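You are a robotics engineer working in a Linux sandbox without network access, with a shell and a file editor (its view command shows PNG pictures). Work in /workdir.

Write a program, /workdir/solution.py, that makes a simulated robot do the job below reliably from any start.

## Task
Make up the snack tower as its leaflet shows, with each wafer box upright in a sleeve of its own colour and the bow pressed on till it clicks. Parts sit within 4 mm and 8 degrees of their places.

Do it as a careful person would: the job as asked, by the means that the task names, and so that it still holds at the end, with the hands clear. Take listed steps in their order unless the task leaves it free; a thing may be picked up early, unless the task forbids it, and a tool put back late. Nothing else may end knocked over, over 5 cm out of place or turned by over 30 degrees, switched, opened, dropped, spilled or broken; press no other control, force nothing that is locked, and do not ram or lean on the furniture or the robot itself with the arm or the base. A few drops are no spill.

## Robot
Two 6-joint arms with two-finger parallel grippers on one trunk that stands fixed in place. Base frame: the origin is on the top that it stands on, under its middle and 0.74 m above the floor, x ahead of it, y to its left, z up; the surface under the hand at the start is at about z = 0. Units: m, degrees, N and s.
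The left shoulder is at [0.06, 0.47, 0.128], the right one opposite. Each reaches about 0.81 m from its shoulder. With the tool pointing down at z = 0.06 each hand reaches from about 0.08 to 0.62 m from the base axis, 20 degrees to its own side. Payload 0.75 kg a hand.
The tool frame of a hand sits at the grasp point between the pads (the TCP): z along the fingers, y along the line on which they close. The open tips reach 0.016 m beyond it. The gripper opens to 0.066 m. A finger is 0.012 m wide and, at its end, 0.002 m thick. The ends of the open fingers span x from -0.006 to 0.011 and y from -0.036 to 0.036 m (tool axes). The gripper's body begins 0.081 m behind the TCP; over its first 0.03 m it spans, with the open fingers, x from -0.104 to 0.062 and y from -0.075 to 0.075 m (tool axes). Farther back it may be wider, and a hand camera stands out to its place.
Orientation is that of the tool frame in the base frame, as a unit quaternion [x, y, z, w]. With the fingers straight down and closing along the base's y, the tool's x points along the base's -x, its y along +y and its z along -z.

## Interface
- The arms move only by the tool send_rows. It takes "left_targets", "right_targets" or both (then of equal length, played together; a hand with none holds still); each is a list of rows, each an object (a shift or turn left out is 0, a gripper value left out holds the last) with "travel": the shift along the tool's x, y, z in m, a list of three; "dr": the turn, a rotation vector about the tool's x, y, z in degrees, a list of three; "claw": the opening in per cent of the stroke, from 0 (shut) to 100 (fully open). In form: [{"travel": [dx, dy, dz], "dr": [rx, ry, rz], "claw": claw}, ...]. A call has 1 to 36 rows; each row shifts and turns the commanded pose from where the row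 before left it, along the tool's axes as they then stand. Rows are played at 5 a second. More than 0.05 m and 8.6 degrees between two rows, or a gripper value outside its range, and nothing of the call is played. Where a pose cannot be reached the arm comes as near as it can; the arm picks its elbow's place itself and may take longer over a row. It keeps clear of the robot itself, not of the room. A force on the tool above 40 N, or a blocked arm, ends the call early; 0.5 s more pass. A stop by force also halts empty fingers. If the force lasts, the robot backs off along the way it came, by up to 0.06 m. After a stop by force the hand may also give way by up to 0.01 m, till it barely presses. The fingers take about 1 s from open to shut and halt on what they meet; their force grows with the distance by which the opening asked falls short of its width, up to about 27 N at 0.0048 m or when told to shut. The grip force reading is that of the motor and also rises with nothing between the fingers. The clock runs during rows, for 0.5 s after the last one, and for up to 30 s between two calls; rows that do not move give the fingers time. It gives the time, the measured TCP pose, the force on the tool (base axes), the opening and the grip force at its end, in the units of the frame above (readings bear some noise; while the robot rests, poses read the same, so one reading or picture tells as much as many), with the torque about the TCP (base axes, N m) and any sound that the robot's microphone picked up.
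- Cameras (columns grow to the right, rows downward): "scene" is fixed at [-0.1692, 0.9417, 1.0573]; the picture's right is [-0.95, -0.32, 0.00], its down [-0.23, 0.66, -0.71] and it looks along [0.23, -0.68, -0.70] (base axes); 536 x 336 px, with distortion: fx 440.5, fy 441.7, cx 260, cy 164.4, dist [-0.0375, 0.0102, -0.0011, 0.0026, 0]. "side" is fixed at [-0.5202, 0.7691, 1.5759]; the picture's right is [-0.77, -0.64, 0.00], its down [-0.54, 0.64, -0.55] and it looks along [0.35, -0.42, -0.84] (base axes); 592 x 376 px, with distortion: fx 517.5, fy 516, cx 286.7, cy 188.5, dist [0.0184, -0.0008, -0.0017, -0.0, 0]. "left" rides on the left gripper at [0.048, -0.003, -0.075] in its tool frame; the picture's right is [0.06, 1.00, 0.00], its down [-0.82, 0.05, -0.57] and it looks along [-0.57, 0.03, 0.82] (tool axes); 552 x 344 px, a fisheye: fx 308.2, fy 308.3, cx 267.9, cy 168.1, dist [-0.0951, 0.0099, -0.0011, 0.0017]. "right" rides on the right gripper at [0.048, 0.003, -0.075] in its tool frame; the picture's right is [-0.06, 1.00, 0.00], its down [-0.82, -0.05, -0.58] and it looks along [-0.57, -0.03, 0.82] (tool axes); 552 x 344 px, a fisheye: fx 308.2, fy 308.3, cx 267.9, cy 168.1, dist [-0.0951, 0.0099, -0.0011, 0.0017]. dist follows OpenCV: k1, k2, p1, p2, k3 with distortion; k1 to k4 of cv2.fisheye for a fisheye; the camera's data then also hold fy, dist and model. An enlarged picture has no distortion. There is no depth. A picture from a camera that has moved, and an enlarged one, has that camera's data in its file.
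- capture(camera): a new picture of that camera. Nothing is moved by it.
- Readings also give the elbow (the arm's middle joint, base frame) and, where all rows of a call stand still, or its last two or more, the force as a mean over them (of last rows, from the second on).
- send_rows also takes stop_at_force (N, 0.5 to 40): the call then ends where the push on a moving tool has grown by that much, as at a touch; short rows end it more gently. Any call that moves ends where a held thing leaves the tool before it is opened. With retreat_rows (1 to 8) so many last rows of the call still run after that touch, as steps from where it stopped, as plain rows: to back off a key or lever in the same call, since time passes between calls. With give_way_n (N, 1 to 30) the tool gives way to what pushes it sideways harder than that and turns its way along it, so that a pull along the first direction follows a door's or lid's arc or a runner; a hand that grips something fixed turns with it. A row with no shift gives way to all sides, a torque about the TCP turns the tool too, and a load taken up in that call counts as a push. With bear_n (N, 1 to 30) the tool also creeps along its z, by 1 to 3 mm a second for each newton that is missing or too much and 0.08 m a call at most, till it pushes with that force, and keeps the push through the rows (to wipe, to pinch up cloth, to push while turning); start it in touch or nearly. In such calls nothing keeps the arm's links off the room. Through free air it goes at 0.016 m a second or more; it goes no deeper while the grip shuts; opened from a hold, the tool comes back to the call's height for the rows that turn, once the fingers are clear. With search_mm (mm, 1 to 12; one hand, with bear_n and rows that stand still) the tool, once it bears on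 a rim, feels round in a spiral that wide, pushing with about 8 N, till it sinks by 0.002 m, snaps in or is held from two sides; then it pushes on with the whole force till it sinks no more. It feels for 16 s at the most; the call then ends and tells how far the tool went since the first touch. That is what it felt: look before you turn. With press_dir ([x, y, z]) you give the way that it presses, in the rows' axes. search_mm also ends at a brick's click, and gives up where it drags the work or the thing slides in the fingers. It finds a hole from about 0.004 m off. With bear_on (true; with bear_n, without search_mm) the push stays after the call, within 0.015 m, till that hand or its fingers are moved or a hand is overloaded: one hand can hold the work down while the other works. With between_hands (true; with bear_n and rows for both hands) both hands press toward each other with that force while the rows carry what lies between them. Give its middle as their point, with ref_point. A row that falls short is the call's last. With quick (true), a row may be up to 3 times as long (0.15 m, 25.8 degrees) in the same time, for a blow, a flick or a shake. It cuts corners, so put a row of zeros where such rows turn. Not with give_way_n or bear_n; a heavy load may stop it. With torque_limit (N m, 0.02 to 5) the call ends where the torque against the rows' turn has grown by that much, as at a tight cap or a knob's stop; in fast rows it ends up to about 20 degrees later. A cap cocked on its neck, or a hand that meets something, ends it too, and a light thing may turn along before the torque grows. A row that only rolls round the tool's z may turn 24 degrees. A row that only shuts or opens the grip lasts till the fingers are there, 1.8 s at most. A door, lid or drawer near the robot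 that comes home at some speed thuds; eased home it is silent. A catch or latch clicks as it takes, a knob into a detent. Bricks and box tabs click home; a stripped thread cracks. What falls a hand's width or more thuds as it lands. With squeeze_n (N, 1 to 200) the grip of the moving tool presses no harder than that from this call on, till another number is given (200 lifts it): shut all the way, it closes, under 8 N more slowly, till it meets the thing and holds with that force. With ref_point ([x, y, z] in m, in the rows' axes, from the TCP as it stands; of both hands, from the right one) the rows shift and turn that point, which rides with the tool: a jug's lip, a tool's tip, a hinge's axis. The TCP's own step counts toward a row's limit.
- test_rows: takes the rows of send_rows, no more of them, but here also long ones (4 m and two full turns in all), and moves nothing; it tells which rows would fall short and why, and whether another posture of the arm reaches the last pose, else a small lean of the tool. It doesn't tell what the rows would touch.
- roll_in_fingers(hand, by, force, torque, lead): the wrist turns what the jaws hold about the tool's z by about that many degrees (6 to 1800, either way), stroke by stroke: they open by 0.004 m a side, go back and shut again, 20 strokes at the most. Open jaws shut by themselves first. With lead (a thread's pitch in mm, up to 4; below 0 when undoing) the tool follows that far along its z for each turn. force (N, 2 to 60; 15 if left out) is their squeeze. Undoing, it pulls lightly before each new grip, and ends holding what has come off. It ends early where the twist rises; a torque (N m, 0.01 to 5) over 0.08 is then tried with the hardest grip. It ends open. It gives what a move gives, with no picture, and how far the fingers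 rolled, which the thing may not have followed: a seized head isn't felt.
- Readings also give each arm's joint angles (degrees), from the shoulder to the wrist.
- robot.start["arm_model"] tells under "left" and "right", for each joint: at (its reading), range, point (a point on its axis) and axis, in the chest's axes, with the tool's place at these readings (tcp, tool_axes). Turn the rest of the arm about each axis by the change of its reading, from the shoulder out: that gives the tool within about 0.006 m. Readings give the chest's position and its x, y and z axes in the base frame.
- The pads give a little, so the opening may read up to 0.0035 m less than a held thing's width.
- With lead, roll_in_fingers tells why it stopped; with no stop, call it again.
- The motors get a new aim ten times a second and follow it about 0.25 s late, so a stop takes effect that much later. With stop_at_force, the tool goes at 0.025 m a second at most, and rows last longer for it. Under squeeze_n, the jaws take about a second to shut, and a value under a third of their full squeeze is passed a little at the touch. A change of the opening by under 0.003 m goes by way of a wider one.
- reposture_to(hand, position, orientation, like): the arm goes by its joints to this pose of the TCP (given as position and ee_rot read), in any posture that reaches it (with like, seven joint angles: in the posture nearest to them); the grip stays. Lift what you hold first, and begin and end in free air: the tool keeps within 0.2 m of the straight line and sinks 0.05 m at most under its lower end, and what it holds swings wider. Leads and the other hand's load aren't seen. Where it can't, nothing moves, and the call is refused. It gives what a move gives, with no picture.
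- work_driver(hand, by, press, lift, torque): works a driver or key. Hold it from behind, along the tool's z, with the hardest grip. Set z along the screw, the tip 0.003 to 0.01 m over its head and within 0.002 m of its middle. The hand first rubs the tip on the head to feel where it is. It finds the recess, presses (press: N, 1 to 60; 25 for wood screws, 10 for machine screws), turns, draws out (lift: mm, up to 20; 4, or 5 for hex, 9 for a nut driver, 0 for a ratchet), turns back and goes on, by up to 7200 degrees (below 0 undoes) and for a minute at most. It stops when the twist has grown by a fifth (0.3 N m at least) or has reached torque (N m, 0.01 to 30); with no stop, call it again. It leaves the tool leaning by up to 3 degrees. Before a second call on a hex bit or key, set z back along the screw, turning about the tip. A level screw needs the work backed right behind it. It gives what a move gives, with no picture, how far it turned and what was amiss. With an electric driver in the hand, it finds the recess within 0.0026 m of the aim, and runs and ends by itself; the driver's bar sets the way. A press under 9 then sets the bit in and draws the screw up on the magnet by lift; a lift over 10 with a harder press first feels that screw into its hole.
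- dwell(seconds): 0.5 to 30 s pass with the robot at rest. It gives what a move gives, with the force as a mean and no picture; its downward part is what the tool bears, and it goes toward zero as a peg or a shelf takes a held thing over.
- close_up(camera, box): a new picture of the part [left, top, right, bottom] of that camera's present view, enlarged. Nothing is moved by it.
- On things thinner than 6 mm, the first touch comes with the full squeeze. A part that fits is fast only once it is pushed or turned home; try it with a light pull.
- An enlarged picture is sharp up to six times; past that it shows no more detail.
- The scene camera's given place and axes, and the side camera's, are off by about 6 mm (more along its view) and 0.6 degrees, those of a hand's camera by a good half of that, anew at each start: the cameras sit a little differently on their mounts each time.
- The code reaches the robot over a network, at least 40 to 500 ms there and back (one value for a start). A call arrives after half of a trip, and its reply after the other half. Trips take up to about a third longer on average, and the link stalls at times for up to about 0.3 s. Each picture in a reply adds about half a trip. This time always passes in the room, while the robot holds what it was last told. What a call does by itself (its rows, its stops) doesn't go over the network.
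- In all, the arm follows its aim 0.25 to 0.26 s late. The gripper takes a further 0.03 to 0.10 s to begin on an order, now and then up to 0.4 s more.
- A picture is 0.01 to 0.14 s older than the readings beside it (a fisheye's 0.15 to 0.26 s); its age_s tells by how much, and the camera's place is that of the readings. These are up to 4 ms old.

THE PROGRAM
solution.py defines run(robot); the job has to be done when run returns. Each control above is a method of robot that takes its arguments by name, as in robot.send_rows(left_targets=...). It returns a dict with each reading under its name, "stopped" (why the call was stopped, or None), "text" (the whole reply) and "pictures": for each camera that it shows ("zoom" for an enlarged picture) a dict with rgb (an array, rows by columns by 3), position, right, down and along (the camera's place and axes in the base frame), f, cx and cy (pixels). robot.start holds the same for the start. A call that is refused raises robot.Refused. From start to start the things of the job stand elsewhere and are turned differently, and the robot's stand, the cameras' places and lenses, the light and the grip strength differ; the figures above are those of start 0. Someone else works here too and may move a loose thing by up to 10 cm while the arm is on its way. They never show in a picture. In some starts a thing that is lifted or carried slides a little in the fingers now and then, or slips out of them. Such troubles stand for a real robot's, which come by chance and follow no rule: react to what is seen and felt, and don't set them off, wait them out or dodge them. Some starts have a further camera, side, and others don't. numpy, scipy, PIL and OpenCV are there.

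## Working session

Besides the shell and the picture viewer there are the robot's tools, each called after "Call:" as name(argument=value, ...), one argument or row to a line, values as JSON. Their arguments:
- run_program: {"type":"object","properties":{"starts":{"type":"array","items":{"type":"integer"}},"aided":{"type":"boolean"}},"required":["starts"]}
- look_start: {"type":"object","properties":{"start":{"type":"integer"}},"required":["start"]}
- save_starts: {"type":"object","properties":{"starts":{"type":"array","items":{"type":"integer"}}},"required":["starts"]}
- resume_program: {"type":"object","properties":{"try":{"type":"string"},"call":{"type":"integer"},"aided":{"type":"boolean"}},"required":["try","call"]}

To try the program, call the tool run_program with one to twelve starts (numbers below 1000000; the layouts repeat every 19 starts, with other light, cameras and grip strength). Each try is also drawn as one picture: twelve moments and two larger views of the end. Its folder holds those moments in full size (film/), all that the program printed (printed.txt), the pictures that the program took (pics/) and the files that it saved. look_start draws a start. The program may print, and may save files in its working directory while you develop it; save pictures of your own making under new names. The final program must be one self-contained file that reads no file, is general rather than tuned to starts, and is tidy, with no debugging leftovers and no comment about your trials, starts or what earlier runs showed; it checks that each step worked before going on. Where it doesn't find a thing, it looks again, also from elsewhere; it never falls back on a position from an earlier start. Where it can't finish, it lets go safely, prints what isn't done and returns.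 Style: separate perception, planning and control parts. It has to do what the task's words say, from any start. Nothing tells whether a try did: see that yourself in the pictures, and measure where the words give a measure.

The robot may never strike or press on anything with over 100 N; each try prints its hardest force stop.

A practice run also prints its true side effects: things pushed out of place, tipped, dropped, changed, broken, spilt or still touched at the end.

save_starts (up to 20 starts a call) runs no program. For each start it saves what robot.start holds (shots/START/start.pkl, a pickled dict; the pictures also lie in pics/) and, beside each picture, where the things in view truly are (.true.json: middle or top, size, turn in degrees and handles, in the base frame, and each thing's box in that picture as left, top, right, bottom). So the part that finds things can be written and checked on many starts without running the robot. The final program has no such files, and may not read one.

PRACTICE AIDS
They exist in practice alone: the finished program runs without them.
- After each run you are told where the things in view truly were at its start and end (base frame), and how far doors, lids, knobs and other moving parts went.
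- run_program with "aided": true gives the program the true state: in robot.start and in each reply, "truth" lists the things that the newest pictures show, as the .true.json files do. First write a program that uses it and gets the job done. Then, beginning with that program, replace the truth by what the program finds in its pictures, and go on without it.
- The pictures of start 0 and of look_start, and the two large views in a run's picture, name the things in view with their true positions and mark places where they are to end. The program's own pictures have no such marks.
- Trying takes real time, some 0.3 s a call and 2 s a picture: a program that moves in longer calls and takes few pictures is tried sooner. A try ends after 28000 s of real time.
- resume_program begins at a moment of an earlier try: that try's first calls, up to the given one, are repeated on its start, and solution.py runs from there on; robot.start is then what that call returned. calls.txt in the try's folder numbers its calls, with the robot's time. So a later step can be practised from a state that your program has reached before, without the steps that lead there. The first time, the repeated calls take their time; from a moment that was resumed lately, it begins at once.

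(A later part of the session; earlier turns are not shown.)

```bash
cd /workdir; cp solution_038.py solution.py; for d in runs/043_*; do echo $d; grep -E "PRINT|STOP|REFUSED|END|Traceback|thud|can_follow| follow " $d/log.txt | cut -c1-130; done
```

```text
runs/043_start173
#115 t189 c18 PRINT GUESS
#116 t190 c18 synchronise PRINT adrift False load True moved [0.2 0.0 0.7 0.0 -0.1 -0.0]
#178 t279 c22 PRINT Trying again: the bow slid in the fingers. 
#193 t298 c23 PRINT GUESS
#194 t299 c23 synchronise PRINT adrift False load True moved [0.2 0.8 0.6 0.2 -0.1 0.1]
#238 t382 c27 PRINT DRIFT
#241 t387 c28 follow off [-0.8 -1.1 24.1 0.5 -0.6 0.2] aim-read [0.2 -5.5 13.2 0.1 -8.1 0.8] trim [0.1 -0.0 0.0 -0.0 -0.1 0.1] [0.
#244 t390 c28 follow off [-2.2 -1.2 10.0 -1.1 0.8 0.2] aim-read [0.2 -3.5 4.3 0.1 -4.5 0.4] trim [0.1 -0.0 0.0 -0.0 -0.1 0.1] [0.0
#246 t391 c28 follow off [-0.0 -1.3 13.9 -0.5 0.1 0.3] aim-read [0.1 -3.2 4.5 -0.1 -4.2 0.3] trim [0.1 -0.0 0.0 -0.0 -0.1 0.1] [0.
#247 t392 c28 follow off [0.2 -1.1 15.4 -0.3 -0.0 -0.1] aim-read [0.0 -3.1 4.7 0.0 -4.2 0.3] trim [0.1 -0.0 0.0 -0.0 -0.1 0.1] [0.
#248 t394 c28 PRINT Trying again: the right hand is held up. 
#250 t396 c28 synchronise PRINT adrift False load True moved [0.0 -0.3 0.5 -0.1 -0.0 -0.0]
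#332 t514 c38 PRINT GUESS
#333 t516 c38 synchronise PRINT adrift False load True moved [0.2 0.2 0.3 0.1 -0.1 0.0]
#370 t562 c40 PRINT DRIFT
#373 t568 c40 follow off [-0.5 1.0 24.7 0.8 -0.9 0.6] aim-read [0.1 -6.2 14.6 -1.0 -8.0 -2.8] trim [0.1 -0.0 -0.0 0.0 0.0 0.0] [-0
#375 t568 c40 can_follow right hand would fall short: row 1 (row 1: joint 5 at its end (1 is at the shoulder); short by 0.015 m an
#376 t568 c40 can_follow right hand would fall short: row 1, 2, 3 (row 1: joint 5 at its end (1 is at the shoulder); short by 0.01
#377 t568 c40 can_follow right hand would fall short: row 1, 2, 3 (row 1: joint 5 at its end (1 is at the shoulder); short by 0.01
#378 t568 c40 can_follow right hand would fall short: row 1 (row 1: the arm is stretched; short by 0.018 m and 4.0 degrees; anothe
#379 t568 c40 can_follow right hand would fall short: row 1 (row 1: joint 5 at its end (1 is at the shoulder); short by 0.015 m an
#380 t568 c40 can_follow right hand would fall short: row 1, 2, 3 (row 1: joint 5 at its end (1 is at the shoulder); short by 0.01
#381 t568 c40 can_follow right hand would fall short: row 1 (row 1: the arm is stretched; short by 0.011 m and 1.0 degrees; anothe
#382 t568 c40 can_follow right hand would fall short: row 1 (row 1: the arm is stretched; short by 0.02 m and 4.0 degrees; another
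#383 t571 c40 synchronise PRINT adrift False load True moved [0.0 -0.7 0.6 -0.2 -0.1 0.1]
#726 t995 c68 PRINT Trying again: the tube does not go into its place. 
#942 t1306 c86 PRINT Trying again: a tube has left its place. 
#1093 t1517 c104 END 000000111111 rss 311
runs/043_start175
#103 t194 c17 PRINT GUESS
#104 t195 c17 synchronise PRINT adrift False load True moved [0.2 0.3 0.7 0.1 -0.1 0.0]
#161 t289 c21 PRINT GUESS
#162 t290 c21 synchronise PRINT adrift False load True moved [0.1 -0.3 0.5 -0.1 -0.1 -0.0]
#206 t370 c25 PRINT DRIFT
#210 t382 c26 follow off [0.5 -1.5 21.1 0.6 -0.1 -0.4] aim-read [0.3 -4.8 11.1 -0.3 -7.0 -0.9] trim [0.1 0.1 -0.0 0.0 0.1 0.0] [-0
#213 t385 c26 follow off [2.1 -0.1 14.1 -0.6 -0.2 0.1] aim-read [0.1 -3.0 4.4 0.1 -3.8 -0.1] trim [0.1 0.1 -0.0 0.0 0.1 0.0] [-0.1
#215 t387 c26 follow off [0.4 0.2 14.4 -0.6 0.4 -0.3] aim-read [0.3 -3.1 4.6 -0.0 -4.1 -0.0] trim [0.1 0.1 -0.0 0.0 0.1 0.0] [-0.1
#216 t388 c26 follow off [0.7 -0.0 14.6 -0.6 0.3 -0.3] aim-read [0.3 -3.1 4.6 -0.4 -4.1 0.0] trim [0.1 0.1 -0.0 0.0 0.1 0.0] [-0.1
#217 t390 c26 PRINT Trying again: the right hand is held up. 
#219 t393 c26 synchronise PRINT adrift False load True moved [-0.1 -0.2 0.3 -0.0 0.1 0.0]
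#304 t525 c35 PRINT GUESS
#305 t526 c35 synchronise PRINT adrift False load True moved [-0.1 0.2 0.6 0.0 0.1 -0.1]
#346 t577 c37 PRINT DRIFT
#349 t583 c37 follow off [2.2 -0.9 19.4 0.2 -0.0 -0.4] aim-read [0.1 -3.6 8.5 -0.2 -5.7 -1.3] trim [0.0 -0.0 0.1 0.1 -0.1 -0.0] [0
#352 t586 c38 follow off [0.7 -1.2 15.6 -0.5 0.3 -0.2] aim-read [-0.1 -2.8 4.1 0.0 -4.1 -0.9] trim [0.0 -0.0 0.1 0.1 -0.1 -0.0] [0
#354 t588 c38 follow off [0.7 -0.7 16.3 -0.5 0.1 -0.1] aim-read [0.3 -2.9 4.4 -0.1 -4.3 -0.8] trim [0.0 -0.0 0.1 0.1 -0.1 -0.0] [0
#355 t590 c38 follow off [0.4 -0.8 16.3 -0.5 0.1 -0.0] aim-read [0.3 -2.9 4.4 -0.0 -4.3 -0.8] trim [0.0 -0.0 0.1 0.1 -0.1 -0.0] [0
#356 t592 c38 PRINT Trying again: the right hand is held up. 
#358 t594 c38 synchronise PRINT adrift False load True moved [0.2 -0.3 0.6 -0.1 -0.1 -0.0]
#569 t923 c54 END 000000111111 rss 299
runs/043_start179
#4 t8 c1 follow off [-6.4 -3.9 5.8 1.1 -1.1 -0.1] aim-read [1.8 0.2 0.3 -1.0 -0.3 1.5] trim [0.0 0.0 0.0 0.0 0.0 0.0] [0.0 0.0 0.0
#115 t193 c18 PRINT GUESS
#116 t194 c18 synchronise PRINT adrift False load True moved [0.2 -0.1 0.5 -0.0 -0.0 -0.0]
#167 t267 c22 PRINT GUESS
#168 t268 c22 synchronise PRINT adrift False load True moved [0.2 0.1 0.5 0.0 -0.1 -0.0]
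#216 t345 c26 PRINT DRIFT
#219 t350 c26 follow off [-3.2 0.5 19.5 0.2 -0.3 -0.4] aim-read [0.6 -4.8 11.3 -0.3 -7.5 -0.9] trim [0.0 0.0 0.1 0.0 0.1 0.0] [-0.
#222 t353 c26 follow off [-1.9 0.1 13.7 0.7 0.4 -0.6] aim-read [0.1 -3.0 4.1 0.2 -4.1 -0.3] trim [0.0 0.0 0.1 0.0 0.1 0.0] [-0.1 0
#224 t355 c26 follow off [0.3 0.9 13.2 0.5 -0.1 -0.2] aim-read [0.2 -2.8 3.7 -0.0 -3.5 -0.6] trim [0.0 0.0 0.1 0.0 0.1 0.0] [-0.1 
#225 t356 c26 follow off [-1.2 0.1 13.2 0.2 0.4 -0.3] aim-read [-0.1 -2.8 3.6 0.1 -3.4 -0.1] trim [0.0 0.0 0.1 0.0 0.1 0.0] [-0.1 
#226 t358 c26 PRINT Trying again: the left hand is held up. 
#228 t360 c27 synchronise PRINT adrift False load True moved [-0.8 1.1 0.9 0.2 0.1 -0.0]
#315 t489 c36 PRINT GUESS
#316 t491 c36 synchronise PRINT adrift False load True moved [-0.6 -0.3 0.5 -0.1 0.1 -0.1]
#358 t542 c38 PRINT DRIFT
#361 t550 c38 follow off [2.0 -0.6 20.9 0.1 -0.4 0.1] aim-read [0.1 -6.6 14.6 0.4 -8.8 0.8] trim [-0.0 0.0 -0.0 0.0 0.1 -0.0] [-0.
#363 t550 c38 can_follow right hand would fall short: row 1 (row 1: the arm is stretched; short by 0.011 m and 1.0 degrees; anothe
#364 t550 c38 can_follow right hand would fall short: row 1 (row 1: joint 5 at its end (1 is at the shoulder); short by 0.016 m an
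#365 t550 c38 can_follow right hand would fall short: row 1 (row 1: joint 5 at its end (1 is at the shoulder); short by 0.02 m and
#366 t550 c38 can_follow right hand would fall short: row 1 (row 1: the arm is stretched; short by 0.018 m and 3.0 degrees; anothe
#367 t550 c38 can_follow right hand would fall short: row 1 (row 1: the arm is stretched; short by 0.011 m and 1.0 degrees; anothe
#368 t550 c38 can_follow right hand would fall short: row 1 (row 1: joint 5 at its end (1 is at the shoulder); short by 0.016 m an
#369 t550 c38 can_follow right hand would fall short: row 1 (row 1: joint 5 at its end (1 is at the shoulder); short by 0.009 m an
#370 t550 c39 can_follow right hand would fall short: row 1 (row 1: joint 5 at its end (1 is at the shoulder); short by 0.02 m and
#371 t553 c39 synchronise PRINT adrift False load True moved [-0.8 -1.0 2.2 0.0 -0.1 -0.1]
#443 t636 c43 follow off [0.1 0.9 7.0 0.7 -0.4 0.1] aim-read [-0.1 -1.9 0.1 0.1 -0.2 0.0] trim [-0.1 0.3 0.1 0.2 0.1 0.2] [-0.2 0.
#539 t767 c47 END 000000111111 rss 311
runs/043_start500017
#2 t3 c1 follow off [-5.8 1.9 4.4 -0.5 -1.1 0.1] aim-read [-0.6 0.1 0.1 0.4 -0.0 -0.4] trim [-0.1 0.7 -0.0 0.0 -0.0 -0.1] [-0.4 0.
#115 t182 c18 PRINT GUESS
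#116 t183 c18 synchronise PRINT adrift False load True moved [0.0 0.2 0.3 0.1 0.1 0.0]
#129 t212 c21 follow off [0.5 -2.7 -9.2 -1.2 0.8 -0.3] aim-read [-0.0 -2.8 -0.6 -0.0 0.2 0.2] trim [0.1 -0.2 0.4 -0.0 -0.2 -0.0] [
#163 t255 c22 PRINT Trying again: the bow does not show where it was. 
#238 t363 c33 PRINT GUESS
#239 t364 c33 synchronise PRINT adrift False load True moved [-0.4 0.1 0.5 0.0 0.1 -0.0]
#281 t431 c36 PRINT DRIFT
#284 t437 c36 follow off [-0.7 0.5 20.8 0.3 -0.4 0.1] aim-read [-0.4 -6.2 13.7 0.2 -8.3 0.5] trim [0.1 -0.1 0.1 0.1 0.0 0.1] [0.1 
#286 t437 c37 can_follow right hand would fall short: row 1 (row 1: joint 5 at its end (1 is at the shoulder); short by 0.008 m an
#287 t437 c37 can_follow right hand would fall short: row 1 (row 1: joint 5 at its end (1 is at the shoulder); short by 0.01 m and
#288 t437 c37 can_follow right hand would fall short: row 1 (row 1: joint 5 at its end (1 is at the shoulder); short by 0.01 m and
#290 t439 c37 STOP short d out of reach, approached as far as the arm can: row 1 (row 1: joint 5 at its end (1 is at the shoulder)
#290 t439 c37 follow off [-43.8 -17.3 116.5 3.6 -2.0 -1.0] aim-read [0.1 -1.4 -0.3 0.0 -0.0 0.1] trim [0.1 -0.1 0.1 0.1 0.0 0.1] [
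#291 t440 c37 synchronise PRINT adrift False load True moved [1.5 3.2 -7.8 -0.8 0.2 -0.0]
#327 t481 c38 PRINT GUESS
#328 t482 c38 synchronise PRINT adrift False load True moved [0.1 -0.0 0.2 0.0 -0.1 0.1]
#377 t539 c40 PRINT DRIFT
#380 t547 c40 follow off [-0.4 -0.0 19.5 0.1 -0.1 0.2] aim-read [-0.3 -5.5 12.3 -0.1 -7.5 -1.6] trim [-0.0 -0.0 0.1 0.0 -0.1 -0.2]
#391 t562 c42 can_follow right hand would fall short: row 1 (row 1: the arm is stretched; short by 0.01 m and 2.0 degrees; another
#392 t562 c42 can_follow right hand would fall short: row 1, 2 (row 1: the arm is stretched; short by 0.018 m and 4.0 degrees; ano
#393 t562 c42 can_follow right hand would fall short: row 1 (row 1: the arm is stretched; short by 0.013 m and 2.0 degrees; anothe
#395 t564 c42 STOP short right hand out of reach, approached as far as the arm can: row 2 (row 2: the arm is stretched; short by 0
#395 t564 c42 follow off [0.8 -58.4 126.4 3.4 -0.8 3.4] aim-read [-0.1 -1.3 -0.3 0.1 -0.0 -0.1] trim [-0.0 -0.0 0.1 0.0 -0.1 -0.2]
#396 t564 c42 synchronise PRINT adrift False load True moved [-0.3 -1.0 1.4 0.1 0.0 0.2]
#509 t727 c50 END 000000111111 rss 311
```

```bash
cd /workdir; ls; wc -l src/*.py; cat build.sh; ls runs | tail -20
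```

```text
__pycache__
a.txt
a1.py
a2.py
a2.txt
a3.py
a4.py
a5.py
a6.py
a7.py
b.txt
bow_035.pkl
bow_037.pkl
build.sh
cal.pkl
calib_tower.py
cols.py
data.py
dev.py
devlib.py
drift.pkl
dump.py
e1.py
e10.py
e11.py
e12.py
e13.py
e14.py
e15.py
e2.py
e3.py
e4.py
e5.py
e6.py
e7.py
e8.py
e9.py
ed.py
ends.py
eng.py
errm.py
exp
fingerfit.py
found.pkl
ins_stats.py
lint.py
low.pkl
mk_held.py
mk_routes.py
mkbow.py
mkbow2.py
mon.sh
mon.txt
pics
routes.pkl
runs
seat_poses.pkl
shots
sight.pkl
solution.py
solution_038.py
src
src_020
src_021
src_027
src_028
src_030
src_031
src_035
src_036
src_037
src_038
start0
stats.py
t1.py
t2.py
t3.py
t_ab.py
t_ab2.py
t_ab3.py
t_ab4.py
t_aim.py
t_b.py
t_body.py
t_bow.py
t_bow2.py
t_bow3.py
t_bow4.py
t_bow5.py
t_bow6.py
t_bow7.py
t_cal.py
t_cal2.py
t_cal3.py
t_col.py
t_ctl.py
t_dims.py
t_drift.py
t_find.py
t_glare.py
t_low.py
t_mem.py
t_open.py
t_plan.py
t_poses.py
t_route.py
t_side.py
t_side2.py
t_stock.py
t_sync.py
t_tier.py
t_track.py
t_x.py
tower_fits.pkl
ts1.txt
ts2.txt
v
vis.py
   134 src/a_geometry.py
   182 src/b_kit.py
   110 src/c_robot.py
   290 src/d_vision.py
   121 src/e_calibration.py
   297 src/f_finding.py
   458 src/g_planning.py
   197 src/h_arm.py
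   196 src/i_world.py
   530 src/j_job.py
  2515 total
#!/bin/bash
# usage: build.sh [STEPS] [RESUME]  -> solution.py (dev harness)
cd /workdir; cat src/[a-y]_*.py exp/main.py > solution.py; echo "STEPS=${1:-0}; RESUME=${2:-None}; DROPS=${3:-()}" >> solution.py; python3 -m py_compile solution.py && wc -l solution.py
038_start179
039_start500013
039_start500014
039_start500015
039_start500016
039_start500017
039_start500018
039_start500019
039_start500020
039_start500021
039_start500024
040_start500017
041_start500017
042_start500017
042_start500036
042_start500055
043_start173
043_start175
043_start179
043_start500017
```

```bash
cd /workdir; grep -E "PRINT|STOP|REFUSED|END|Traceback|thud" runs/043_start173/log.txt | head -80
```

```text
#115 t189 c18 PRINT GUESS
#116 t190 c18 synchronise PRINT adrift False load True moved [0.2 0.0 0.7 0.0 -0.1 -0.0]
#178 t279 c22 PRINT Trying again: the bow slid in the fingers. 
#193 t298 c23 PRINT GUESS
#194 t299 c23 synchronise PRINT adrift False load True moved [0.2 0.8 0.6 0.2 -0.1 0.1]
#238 t382 c27 PRINT DRIFT
#248 t394 c28 PRINT Trying again: the right hand is held up. 
#250 t396 c28 synchronise PRINT adrift False load True moved [0.0 -0.3 0.5 -0.1 -0.0 -0.0]
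#332 t514 c38 PRINT GUESS
#333 t516 c38 synchronise PRINT adrift False load True moved [0.2 0.2 0.3 0.1 -0.1 0.0]
#370 t562 c40 PRINT DRIFT
#383 t571 c40 synchronise PRINT adrift False load True moved [0.0 -0.7 0.6 -0.2 -0.1 0.1]
#726 t995 c68 PRINT Trying again: the tube does not go into its place. 
#942 t1306 c86 PRINT Trying again: a tube has left its place. 
#1093 t1517 c104 END 000000111111 rss 311
```

```bash
cd /workdir; cat src/j_job.py
```

```text
# ======================================================================
# Control: the steps of the job
# ======================================================================

# Poses from which the left camera first looks over its half of the table: x, y, z, yaw and tilt.
# The right camera mirrors them.
FIRST_LOOKS = [(0.22, 0.17, 0.28, -75, 5), (0.14, 0.14, 0.3, 150, 15), (0.38, 0.14, 0.3, 60, 15),
               (0.08, 0.2, 0.3, 30, 15), (0.08, 0.26, 0.3, 0, 30), (0.14, 0.38, 0.3, -90, 0),
               (0.44, 0.38, 0.3, -90, 15), (0.44, 0.38, 0.3, 150, 30)]
# Views of the tower base for calibration: elevation, azimuth off the shoulder's direction, and roll.
CALIBRATION = [(70, 0, 80), (62, -55, 0), (55, 0, 0), (62, 55, 0), (70, 0, -80), (76, 0, -150)]
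SQUEEZE = {GREEN_BOX: 12, ORANGE_BOX: 12, TUBE: 18, TIER: 20, BOW: 22}
# The successive tries at a seat: a sideways shift in mm, and whether the other camera looks on from the side.
TRIES = [(0, 0, False)] * 3 + [(0, 0, True), (1.2, 0, False), (-1.2, 0, False), (0, 1.2, False), (0, -1.2, False),
                               (0, 0, True), (0, 0, False)]
# How many troubles in a row end the job, and how much costlier a grip counts after one.
PATIENCE, DISTRUST = 7, 0.6
# Shut fingers that open less than this hold nothing.
EMPTY = 0.004
# A part that slides this far in the fingers as it is lifted is gripped anew.
LOOSE = 0.009
JUST_GRIPPED = np.r_[0.003, 0.0007, 0.003, np.radians([0.7, 1.5, 0.7])]
CARRIED = np.r_[0.002, 0.0002, 0.004, np.radians([0.2, 1, 0.2])]
KNOCKED = np.r_[0.002, 0.0002, 0.004, np.radians([0.2, 6, 0.2])]
# These parts hide their hosts from the camera of the hand that holds them.
HIDING = TIER, BOW


class Load:
    """A part in the fingers: its shape in the tool's axes as planned, and how it has shifted from there."""

    def __init__(self, move, tool):
        self.kind, self.origin, self.planned = move.thing.shape, move.start, move.grip
        self.shape = self.kind.moved(inverse(move.grip.tool))
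        step = step_between(np.eye(4), inverse(tool) @ move.start @ move.grip.tool)
        self.slip, self.set_downs = nudged(np.eye(4), step * [1, 0, 1, 0, 1, 0]), 0

    @property
    def swung(self):
        return norm(rot_log(self.slip[:3, :3])) > 8 * DEG

    @property
    def grip(self):
        return replace(self.planned, tool=self.planned.tool @ inverse(self.slip))

    @property
    def points(self):
        return apply(self.slip, np.concatenate([self.shape.corners, self.shape.points]))

    @property
    def foot(self):
        return apply(inverse(self.grip.tool), UP * self.kind.bottom)

    def tool_for(self, seat):
        return seat.pose @ self.grip.tool

    def thing(self, tool):
        return Thing(self.kind, tool @ inverse(self.grip.tool))


def holds(arm, grip):
    return -0.006 < arm.opening - grip.width < 0.004


class Job:
    def __init__(self, robot):
        self.world = World()
        sounds = set()
        self.arms = {side: Arm(robot, side, sounds) for side in SIDES}
        self.parked, self.look_due, self.checked = set(), True, False
        self.unsure, self.leads = self.world.unsure, np.empty((0, 3))

    # ---- Moving about

    def other(self, arm):
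        return next(other for other in self.arms.values() if other is not arm)

    def room(self, arm):
        other = self.other(arm)
        carried = other.load.thing(other.tool).solids if other.load else []
        return Room(solids_of(self.world.things) + self.unsure + other.solids + carried)

    def gets_to(self, arm, goal):
        """Takes the arm to a tool pose if there is a free way; a hand that is down among things first rises."""
        room, load = self.room(arm), arm.load.points if arm.load else None
        self.parked.discard(arm.side)
        if room.clearance(arm.side, arm.joints, arm.opening, load) < -0.002 and arm.tool[2, 3] < 0.24:
            arm.rise(0.04)
        if arm.adrift:
            arm.synchronise()
        paths = itertools.islice(routes(arm.side, arm.joints, goal, room, arm.opening, load), 4)
        path = next(filter(arm.can_follow, paths), None)
        return bool(path) and arm.follow(path)

    def go(self, arm, goal):
        """Like gets_to, but it tries again with a fresh aim, as the search goes partly by chance."""
        for _ in range(3):
            if self.gets_to(arm, goal):
                return
            arm.guess_aim()
        raise Trouble(f"the {arm.side} arm finds no free way")

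    def park(self, arm):
        if arm.side not in self.parked:
            self.go(arm, resting_place(arm.side))
            self.parked.add(arm.side)

    def clear_hands(self):
        """Sets down what is still held, and brings both hands open to their resting places."""
        idle, busy = sorted(self.arms.values(), key=lambda arm: arm.load is not None)
        with suppress(Trouble):
            self.park(idle)
        for arm in busy, idle:
            if arm.load and arm.shut() > EMPTY:
                self.set_aside(arm)
            arm.load = None
            self.park(arm)
            arm.synchronise()
            arm.set_fingers(STROKE)

    def shots_from(self, arm, poses):
        """A shot from each of the poses that the arm can get to."""
        shots = []
        for T in poses:
            q = joints_for(arm.side, T)
            if within_limits(q) and self.room(arm).clearance(arm.side, q, arm.opening) > 0.015 and self.gets_to(arm, T):
                shots.append(arm.shoot())
        return shots

    def views_of(self, arm, groups, distances, elevations, least=1):
        """Moves the arm's camera round some groups of points, and yields a view from each of up to four places."""
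        arm.set_fingers(STROKE)
        eyes = []
        while len(eyes) < 4:
            poses = viewpoints(arm.eye, arm.joints, groups, self.room(arm), distances, elevations, eyes)
            if not any(self.gets_to(arm, T) for T in itertools.islice(poses, 0, 30, 3)):
                break
            eyes.append(apply(arm.tool, arm.eye.mount[:3, 3]))
            yield arm.look()
        if len(eyes) < least:
            raise Trouble(f"the {arm.side} camera finds no place to look from")

    # ---- Looking over the table

    def look_over_table(self):
        """Finds the tower and the loose parts; where some are missing, it looks once more from other places."""
        self.clear_hands()
        self.unsure = self.world.unsure
        try:
            views = self.survey() if self.world.board else self.first_survey()
            self.world.take_stock(views)
            self.leads = self.world.leads(views)
            if any(map(self.world.missing, GRIPS)):
                views = views[::2] + self.survey()
                self.world.take_stock(views)
                self.leads = self.world.leads(views)
        finally:
            self.unsure = [] if self.world.board else self.world.unsure

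    def first_survey(self):
        """Calibrates both arms on the tower base, and gives views of the whole table."""
        near, wide, target = {}, {}, None
        for side, arm in self.arms.items():
            mirror, wander = SIDES[side], RANDOM.normal(size=5) * [0.01, 0.01, 0, 4, 2]
            first, *rest = [pose([x, y * mirror, z], pointing_down(yaw * mirror * DEG, tilt * DEG))
                            for x, y, z, yaw, tilt in FIRST_LOOKS + wander]
            self.go(arm, first)
            near[side] = [arm.shoot()]
            if target is None:
                arm.eye.gains = white_balance([near[side][0].picture])
                target = search_base(arm.eye.view(near[side][0]))[:3, 3] + UP * 0.03
            facing = heading(target - shoulder(side))
            near[side] += self.shots_from(arm, [
                sighting_pose(arm.eye.mount, target, 0.29, elevation, facing + azimuth * mirror, roll * mirror)
                for elevation, azimuth, roll in np.radians(CALIBRATION)])
            wide[side] = self.shots_from(arm, rest)
            self.park(arm)
        base = calibrate({side: arm.eye for side, arm in self.arms.items()}, near)
        views = [arm.eye.view(shot) for side, arm in self.arms.items() for shot in near[side][::2] + wide[side]]
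        self.world.base.pose = peg_turn(base, nearest_views(views, base[:3, 3] + UP * POST_TOP))
        return views

    def survey(self):
        """Views that cover the table anew, above all the tower and the places where parts are or may be."""
        table = grid(np.arange(-0.1, 0.61, 0.04), np.arange(-0.52, 0.53, 0.04), [0.02])
        marked = np.array([*self.leads, *(thing.middle for thing in self.world.tower + self.world.loose)])
        points, need = np.concatenate([table, marked]), np.r_[np.ones(len(table)), np.full(len(marked), 12.0)]
        need[len(table):len(table) + len(self.leads)] = 60
        views = []
        for side, arm in self.arms.items():
            own = need * np.where(points[:, 1] * SIDES[side] > -0.1, 1, 0.1)
            views.append(arm.look())
            for _ in range(8):
                T, shown = outlook(arm.eye, arm.joints, points, own, self.room(arm))
                views += map(arm.eye.view, self.shots_from(arm, [] if T is None else [T]))
                own, need = own * (1 - 0.6 * shown), need * (1 - 0.4 * shown)
            self.park(arm)
        return views

    def inspect(self, thing):
        """Looks at a part that lies or may have toppled from close by, for its exact pose and for which end is up."""
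        arm = min(self.arms.values(), key=lambda arm: norm(thing.middle - shoulder(arm.side)))
        self.park(self.other(arm))
        points = apply(thing.pose, thing.shape.points)
        top, views, seen = points[points[:, 2] > thing.middle[2]] + UP * 0.012, [], None
        for view in self.views_of(arm, [top], (0.17, 0.21, 0.25), (50, 38 if thing.shape is BOW else 65), least=2):
            views.append(view)
            seen = confirm(thing, views, self.world.things) if len(views) > 1 else None
            if seen:
                thing.pose, clear = self.world.grounded(seen).pose, undazzled(seen, views)
                balance = 1.0 if thing.shape is BOW else print_balance(seen, clear or views)
                if abs(balance) > 0.25 and len(clear) > (2 if thing.shape is BOW else 1):
                    break
        if seen is None:
            raise Trouble(f"the {thing.shape.name} does not show where it was")
        thing.pose, thing.inspected = thing.pose @ pose(R=rot_x(np.pi * (balance < 0))), True

    # ---- Taking and putting down

    def reach_for(self, arm, move):
        """Checks from above that the thing is still there and brings the fingers to it; False asks for a new plan."""
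        thing, grip, goal = move.thing, move.grip, move.start @ move.grip.tool
        self.park(self.other(arm))
        if arm.opening > grip.opening:
            arm.set_fingers(grip.opening)
        if not self.gets_to(arm, raised(arm.side, goal, goal[2, 3] + 0.05)):
            move.bar()
            return False
        arm.synchronise()
        if arm.opening < grip.opening - 0.002:
            arm.set_fingers(grip.opening)
        seen = confirm(replace(thing, pose=move.start), [arm.look()], [t for t in self.world.things if t is not thing])
        if seen is None:
            raise Trouble(f"the {thing.shape.name} does not show where it was")
        change = step_between(move.start, seen.pose)
        thing.pose, move.start = self.world.grounded(seen).pose, seen.pose
        if norm(change[:3]) > 0.01 or norm(change[3:]) > 15 * DEG:
            return False
        goal = seen.pose @ grip.tool
        if not arm.can_follow(straight(arm.side, arm.tool, shifted(goal, UP * 0.003))):
            move.bar()
            return False
        arm.settle(shifted(goal, UP * 0.028), PAD, 0.002)
        if arm.lower(goal, 0.01) > 0.006:
            arm.rise(0.04)
            move.bar()
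            raise Hindrance(f"the fingers were held up above the {thing.shape.name}")
        arm.settle(goal, PAD, 0.0015, tries=2)
        return True

    def push(self, arm, move):
        shift = (move.goal - move.start)[:3, 3] * [1, 1, 0]
        arm.follow(straight(arm.side, arm.tool, shifted(arm.tool, shift + 0.01 * unit(shift)), 0.005), free=False)
        arm.rise(0.045)
        move.thing.pose, move.thing.inspected, move.thing.barred = move.goal, False, frozenset()

    def take(self, arm, move):
        thing, grip = move.thing, move.grip
        arm.shut(squeeze_n=SQUEEZE[thing.shape])
        if not holds(arm, grip):
            self.let_go(arm, grip)
            raise Trouble(f"the fingers did not close on the {thing.shape.name}")
        self.world.loose.remove(thing)
        arm.load = Load(move, arm.tool)
        gripped = arm.load.slip
        arm.rise(0.03)
        self.gauge(arm, arm.look(), JUST_GRIPPED)
        if norm((arm.load.slip - gripped)[:3, 3]) > LOOSE:
            self.let_down(arm, thing.pose)
            raise Hindrance(f"the {thing.shape.name} slid in the fingers")

    def let_go(self, arm, grip):
        arm.load = None
        arm.set_fingers(max(grip.release, arm.opening + 0.008))
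        arm.rise(0.045)

    def gauge(self, arm, view, spread=CARRIED):
        """Measures with the arm's own camera how the part sits in its fingers."""
        load, inward = arm.load, inverse(view.tool)
        if not holds(arm, load.grip):
            raise Trouble(f"the {load.kind.name} has slipped")
        around_it = [solid.moved(inward) for solid in solids_of(self.world.things)]
        fit = find_held(load.shape, load.slip, [view.moved(inward)], around_it, spread)
        if fit.quality > 0.3:
            load.slip = fit.pose
        elif fit.samples > 12 and open_match(load.thing(view.tool), [view], self.world.things) < 0:
            raise Trouble(f"the {load.kind.name} does not show in the fingers")

    def setting_pose(self, arm, place):
        """The tool pose that sets the held part at a place; it makes up for a slip as far as there is room."""
        planned, room = place @ arm.load.planned.tool, self.room(arm)
        poses = (nudged(planned, share * step_between(planned, place @ arm.load.grip.tool)) for share in (1, 0.7, 0.4))
        return next((T for T in poses if room.admits(arm.side, T, arm.opening)), planned)

    def put_down(self, arm, place, careful=True):
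        """Sets the held part on the ground at a pose."""
        load, ground = arm.load, apply(place, arm.load.kind.corners)[:, 2].min()

        def hovering(height):
            tool = self.setting_pose(arm, place)
            return shifted(tool, UP * (height + max(0, ground - apply(tool, load.points)[:, 2].min())))

        self.go(arm, hovering(0.025))
        if careful:
            self.gauge(arm, arm.look())
        arm.settle(hovering(0.012), tolerance=0.002)
        self.let_down(arm, place)

    def let_down(self, arm, place):
        """Lowers the held part till it stands on the ground, and lets go."""
        load = arm.load
        arm.lower(self.setting_pose(arm, place), 0.004, beyond=0.007)
        arm.relax()
        self.let_go(arm, load.grip)
        self.world.loose.append(Thing(load.kind, place, inspected=True))

    def set_aside(self, arm):
        """Puts a part that could not be fitted back where it was; each further try is at another free spot."""
        load, world = arm.load, self.world
        places = places_to_set_down(arm.side, load.thing(arm.tool), load.grip, load.origin, world.things, world.ground)
        load.set_downs += 1
        self.put_down(arm, [load.origin, *itertools.islice(places, load.set_downs)][-1], careful=False)

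    # ---- Fitting a part to the tower

    def sight(self, arm, seat, from_side=False, spread=CARRIED):
        """Measures the held part and its host: with the arm's own camera where that shows both."""
        view, held = arm.look(), arm.load.thing(arm.tool)
        seen = seat.shape not in HIDING and self.world.follow_host(seat.host, view, held.solids)
        self.gauge(arm, view, spread)
        if from_side or arm.load.swung or not seen:
            self.sight_from_side(arm, seat)

    def approach(self, arm, seat, spread):
        """Brings the held part just over its seat; on the way it is measured from where the pictures tell most."""
        load, world = arm.load, self.world
        if seat.shape not in HIDING:
            poses = gauging_poses(arm.eye, load.tool_for(seat), world.tower_top + 0.015 + load.foot[2],
                                  load.shape, load.slip, seat.host, solids_of(world.things))
            if any(self.gets_to(arm, T) for T in poses):
                self.sight(arm, seat, spread=spread)
        over_seat = shifted(load.tool_for(seat), UP * seat.entry)
        if not self.gets_to(arm, over_seat):
            self.park(self.other(arm))
            self.go(arm, over_seat)

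    def sight_from_side(self, arm, seat):
        """Measures the held part against its host with the other arm's camera, from two sides."""
        load, host, views, inward = arm.load, seat.host, [], inverse(arm.tool)
        held = load.thing(arm.tool)
        points = apply(held.pose, held.shape.corners)
        groups = [points[points[:, 2] < points[:, 2].min() + 0.026], apply(host.pose, host.shape.points[::2])]
        for view in self.views_of(self.other(arm), groups, (0.17, 0.21, 0.25, 0.29), (18, 28, 38)):
            seen = self.world.sight_host(host, view, held.solids + arm.solids)
            if seen is not None:
                views.append(view.moved(inward @ host.pose @ inverse(seen)))
            if len(views) == 2:
                break
        around_it = [solid.moved(inward) for solid in solids_of(self.world.tower)]
        fit = find_held(load.shape, load.slip, views, around_it, doubt(0.003, 2))
        if fit.quality < 0.3:
            raise Trouble(f"the {host.shape.name} and the {load.kind.name} do not show from the side")
        if load.kind is BOW:
            fit = max(find_stem(load.planned.tool, fit.pose, load.slip, views, around_it), replace(fit, quality=0.35),
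                      key=lambda fit: fit.quality)
        foot, turn = apply(fit.pose @ inverse(load.slip), load.foot), step_between(load.slip, fit.pose)
        load.slip = nudged(load.slip, turn * ([0, 0, 0, 1, 1, 1] if load.kind in HIDING else [0, 0, 0, 0, 1, 0]))
        miss = arm.tool[:3, :3] @ (foot - load.foot)
        slid = UP * (miss[2] - np.clip(miss[2], -0.003, 0.003))
        load.slip = shifted(load.slip, slid @ arm.tool[:3, :3])
        self.world.shift_tower(host, shifted(host.pose, slid - miss))

    def insert(self, arm, seat):
        """Lowers the held part into its seat; a part that is held up is lifted, measured again and tried anew."""
        load = arm.load
        self.approach(arm, seat, CARRIED)
        for x, y, from_side in TRIES:
            self.sight(arm, seat, from_side)
            goal, before = shifted(load.tool_for(seat), [x / 1000, y / 1000, 0]), arm.tool
            if load.swung and not self.room(arm).admits(arm.side, goal, arm.opening):
                raise Trouble(f"the {seat.shape.name} has swung too far in the fingers")
            arm.settle(shifted(goal, UP * seat.entry), load.foot, 0.0025)
            if norm((apply(before, load.foot) - apply(goal, load.foot))[:2]) > 0.007:
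                continue
            if self.goes_home(arm, seat, goal):
                return
            arm.rise(load.tool_for(seat)[2, 3] + seat.entry - arm.tool[2, 3])
            self.approach(arm, seat, KNOCKED)
        raise Trouble(f"the {seat.shape.name} does not go into its place")

    def goes_home(self, arm, seat, goal):
        """Lowers the held part, and tells whether it got home.

        The bow is pressed ever harder till it clicks, and the tier is pushed so that the peg's tip guides it.
        """
        opening, near = arm.opening, max(0.006, seat.depth - 0.014)
        left = arm.lower(goal, 0.003, beyond=0.002, tip=arm.load.foot, rim=seat.depth)
        firm = abs(arm.opening - opening) < SLIDING
        if seat.shape is BOW:
            if firm and not arm.clicked and left < 0.0075:
                arm.lower(goal, 0.003, beyond=0.008, force=PRESS)
                arm.relax()
            return arm.clicked
        if seat.shape is TIER and firm and near <= left < seat.depth + 0.002:
            left = arm.lower(goal, 0.003, force=PUSH)
            arm.relax()
        if left < near:
            self.gauge(arm, arm.look())
        return left < near and arm.tool[2, 3] - arm.load.tool_for(seat)[2, 3] < near

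    def check_seated(self, arm, seat):
        view, world = arm.look(), self.world
        if seat.shape is not TIER:
            world.follow_host(seat.host, view, seat.shape.at(seat.pose))
        fit = fit_edges(shape_edges(seat.shape, solids_of(world.tower)), seat.pose, [view], doubt(0.003, 3))
        if fit.quality < 0.3 or not world.accept(seat, fit.pose):
            raise Trouble(f"the {seat.shape.name} does not sit in its place")

    def fit(self, arm, move, seat):
        seat.local = inverse(seat.host.pose) @ move.goal
        self.insert(arm, seat)
        seat.filled = seat.shape is BOW
        self.let_go(arm, move.grip)
        self.park(self.other(arm))
        if not seat.filled:
            self.check_seated(arm, seat)

    def carry_out(self, move, seat):
        arm = self.arms[move.side]
        if not self.reach_for(arm, move):
            return
        if not move.grip.width:
            self.push(arm, move)
            return
        self.take(arm, move)
        if seat:
            self.fit(arm, move, seat)
        else:
            self.put_down(arm, move.goal)
            if move.thing.shape is BOW:
                self.inspect(self.world.loose[-1])

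    # ---- Deciding what to do next

    def next_move(self, seats):
        """The next move toward filling these seats, and the seat if that move ends in one."""
        world = self.world
        parts = [thing for thing in world.loose if any(seat.shape is thing.shape for seat in seats)]
        places = {shape: [seat.pose for seat in seats if seat.shape is shape] for shape in GRIPS}
        rises = seats[0].rises
        for least in (0.0, -0.003):
            move = cheapest(plan_fitting(part, places[part.shape], rises, world.things, least)
                            for part in parts if not part.doubtful)
            if move:
                return move, min(seats, key=lambda seat: norm((seat.pose - move.goal)[:3, 3]))
            for part in parts:
                if part.doubtful:
                    self.inspect(part)
                    return self.next_move(seats)
            move = cheapest(plan_readying(part, places[part.shape], rises, world.things, world.ground, least)
                            for part in parts)
            if move:
                return move, None
        for part in parts:
            part.barred = frozenset()
        raise Trouble(f"no way is found to bring a {seats[0].shape.name} to its place")

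    def check_tower(self):
        """Looks at the finished tower from both sides."""
        points, views = np.concatenate([apply(thing.pose, thing.shape.corners[::4]) for thing in self.world.tower]), []
        for arm in self.arms.values():
            views += itertools.islice(self.views_of(arm, [points], (0.3, 0.35), (35, 50)), 2)
            self.park(arm)
        self.world.review_tower(views)

    def step(self):
        """Does the next thing: a look over the table if that is due, else a move, else the last check."""
        if self.look_due:
            self.look_over_table()
            self.look_due = False
        elif self.world.open_seats:
            move, seat = self.next_move(self.world.open_seats)
            try:
                self.carry_out(move, seat)
            except Trouble:
                move.grip.cost += DISTRUST
                raise
        else:
            self.clear_hands()
            self.checked = True
            self.check_tower()
            if self.world.open_seats:
                raise Trouble(f"a {self.world.open_seats[0].shape.name} has left its place")

    def work(self):
        """Works through the leaflet's steps, and looks over the table anew when one goes wrong."""
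        troubles, hindrances, steps, most = 0, 0, 0, 0
        while troubles < PATIENCE and steps < 12 * PATIENCE and (self.world.open_seats or not self.checked):
            try:
                self.step()
            except SETBACKS as trouble:
                print(f"Trying again: {trouble}.")
                hindrances = hindrances + 1 if isinstance(trouble, Hindrance) else 0
                self.look_due = hindrances % 3 == 0
                troubles += self.look_due
            steps += 1
            if len(self.world.placed) > most:
                troubles, hindrances, steps, most = 0, 0, 0, len(self.world.placed)

    def leave(self):
        """Ends with empty hands; one that finds no way lets its part down where it is, and rises."""
        with suppress(*SETBACKS):
            self.clear_hands()
            return
        for arm in self.arms.values():
            with suppress(*SETBACKS):
                if arm.load:
                    arm.lower(shifted(arm.tool, -UP * apply(arm.tool, arm.load.points)[:, 2].min()), 0.004)
                    self.let_go(arm, arm.load.grip)
                arm.rise(max(0.0, 0.3 - arm.tool[2, 3]))


def run(robot):
    job = Job(robot)
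    job.work()
    job.leave()
    left_over = [seat.shape.name for seat in job.world.seats if not seat.filled]
    print("Not in place: " + ", ".join(left_over) + "." if left_over else "The tower is made up.")
```

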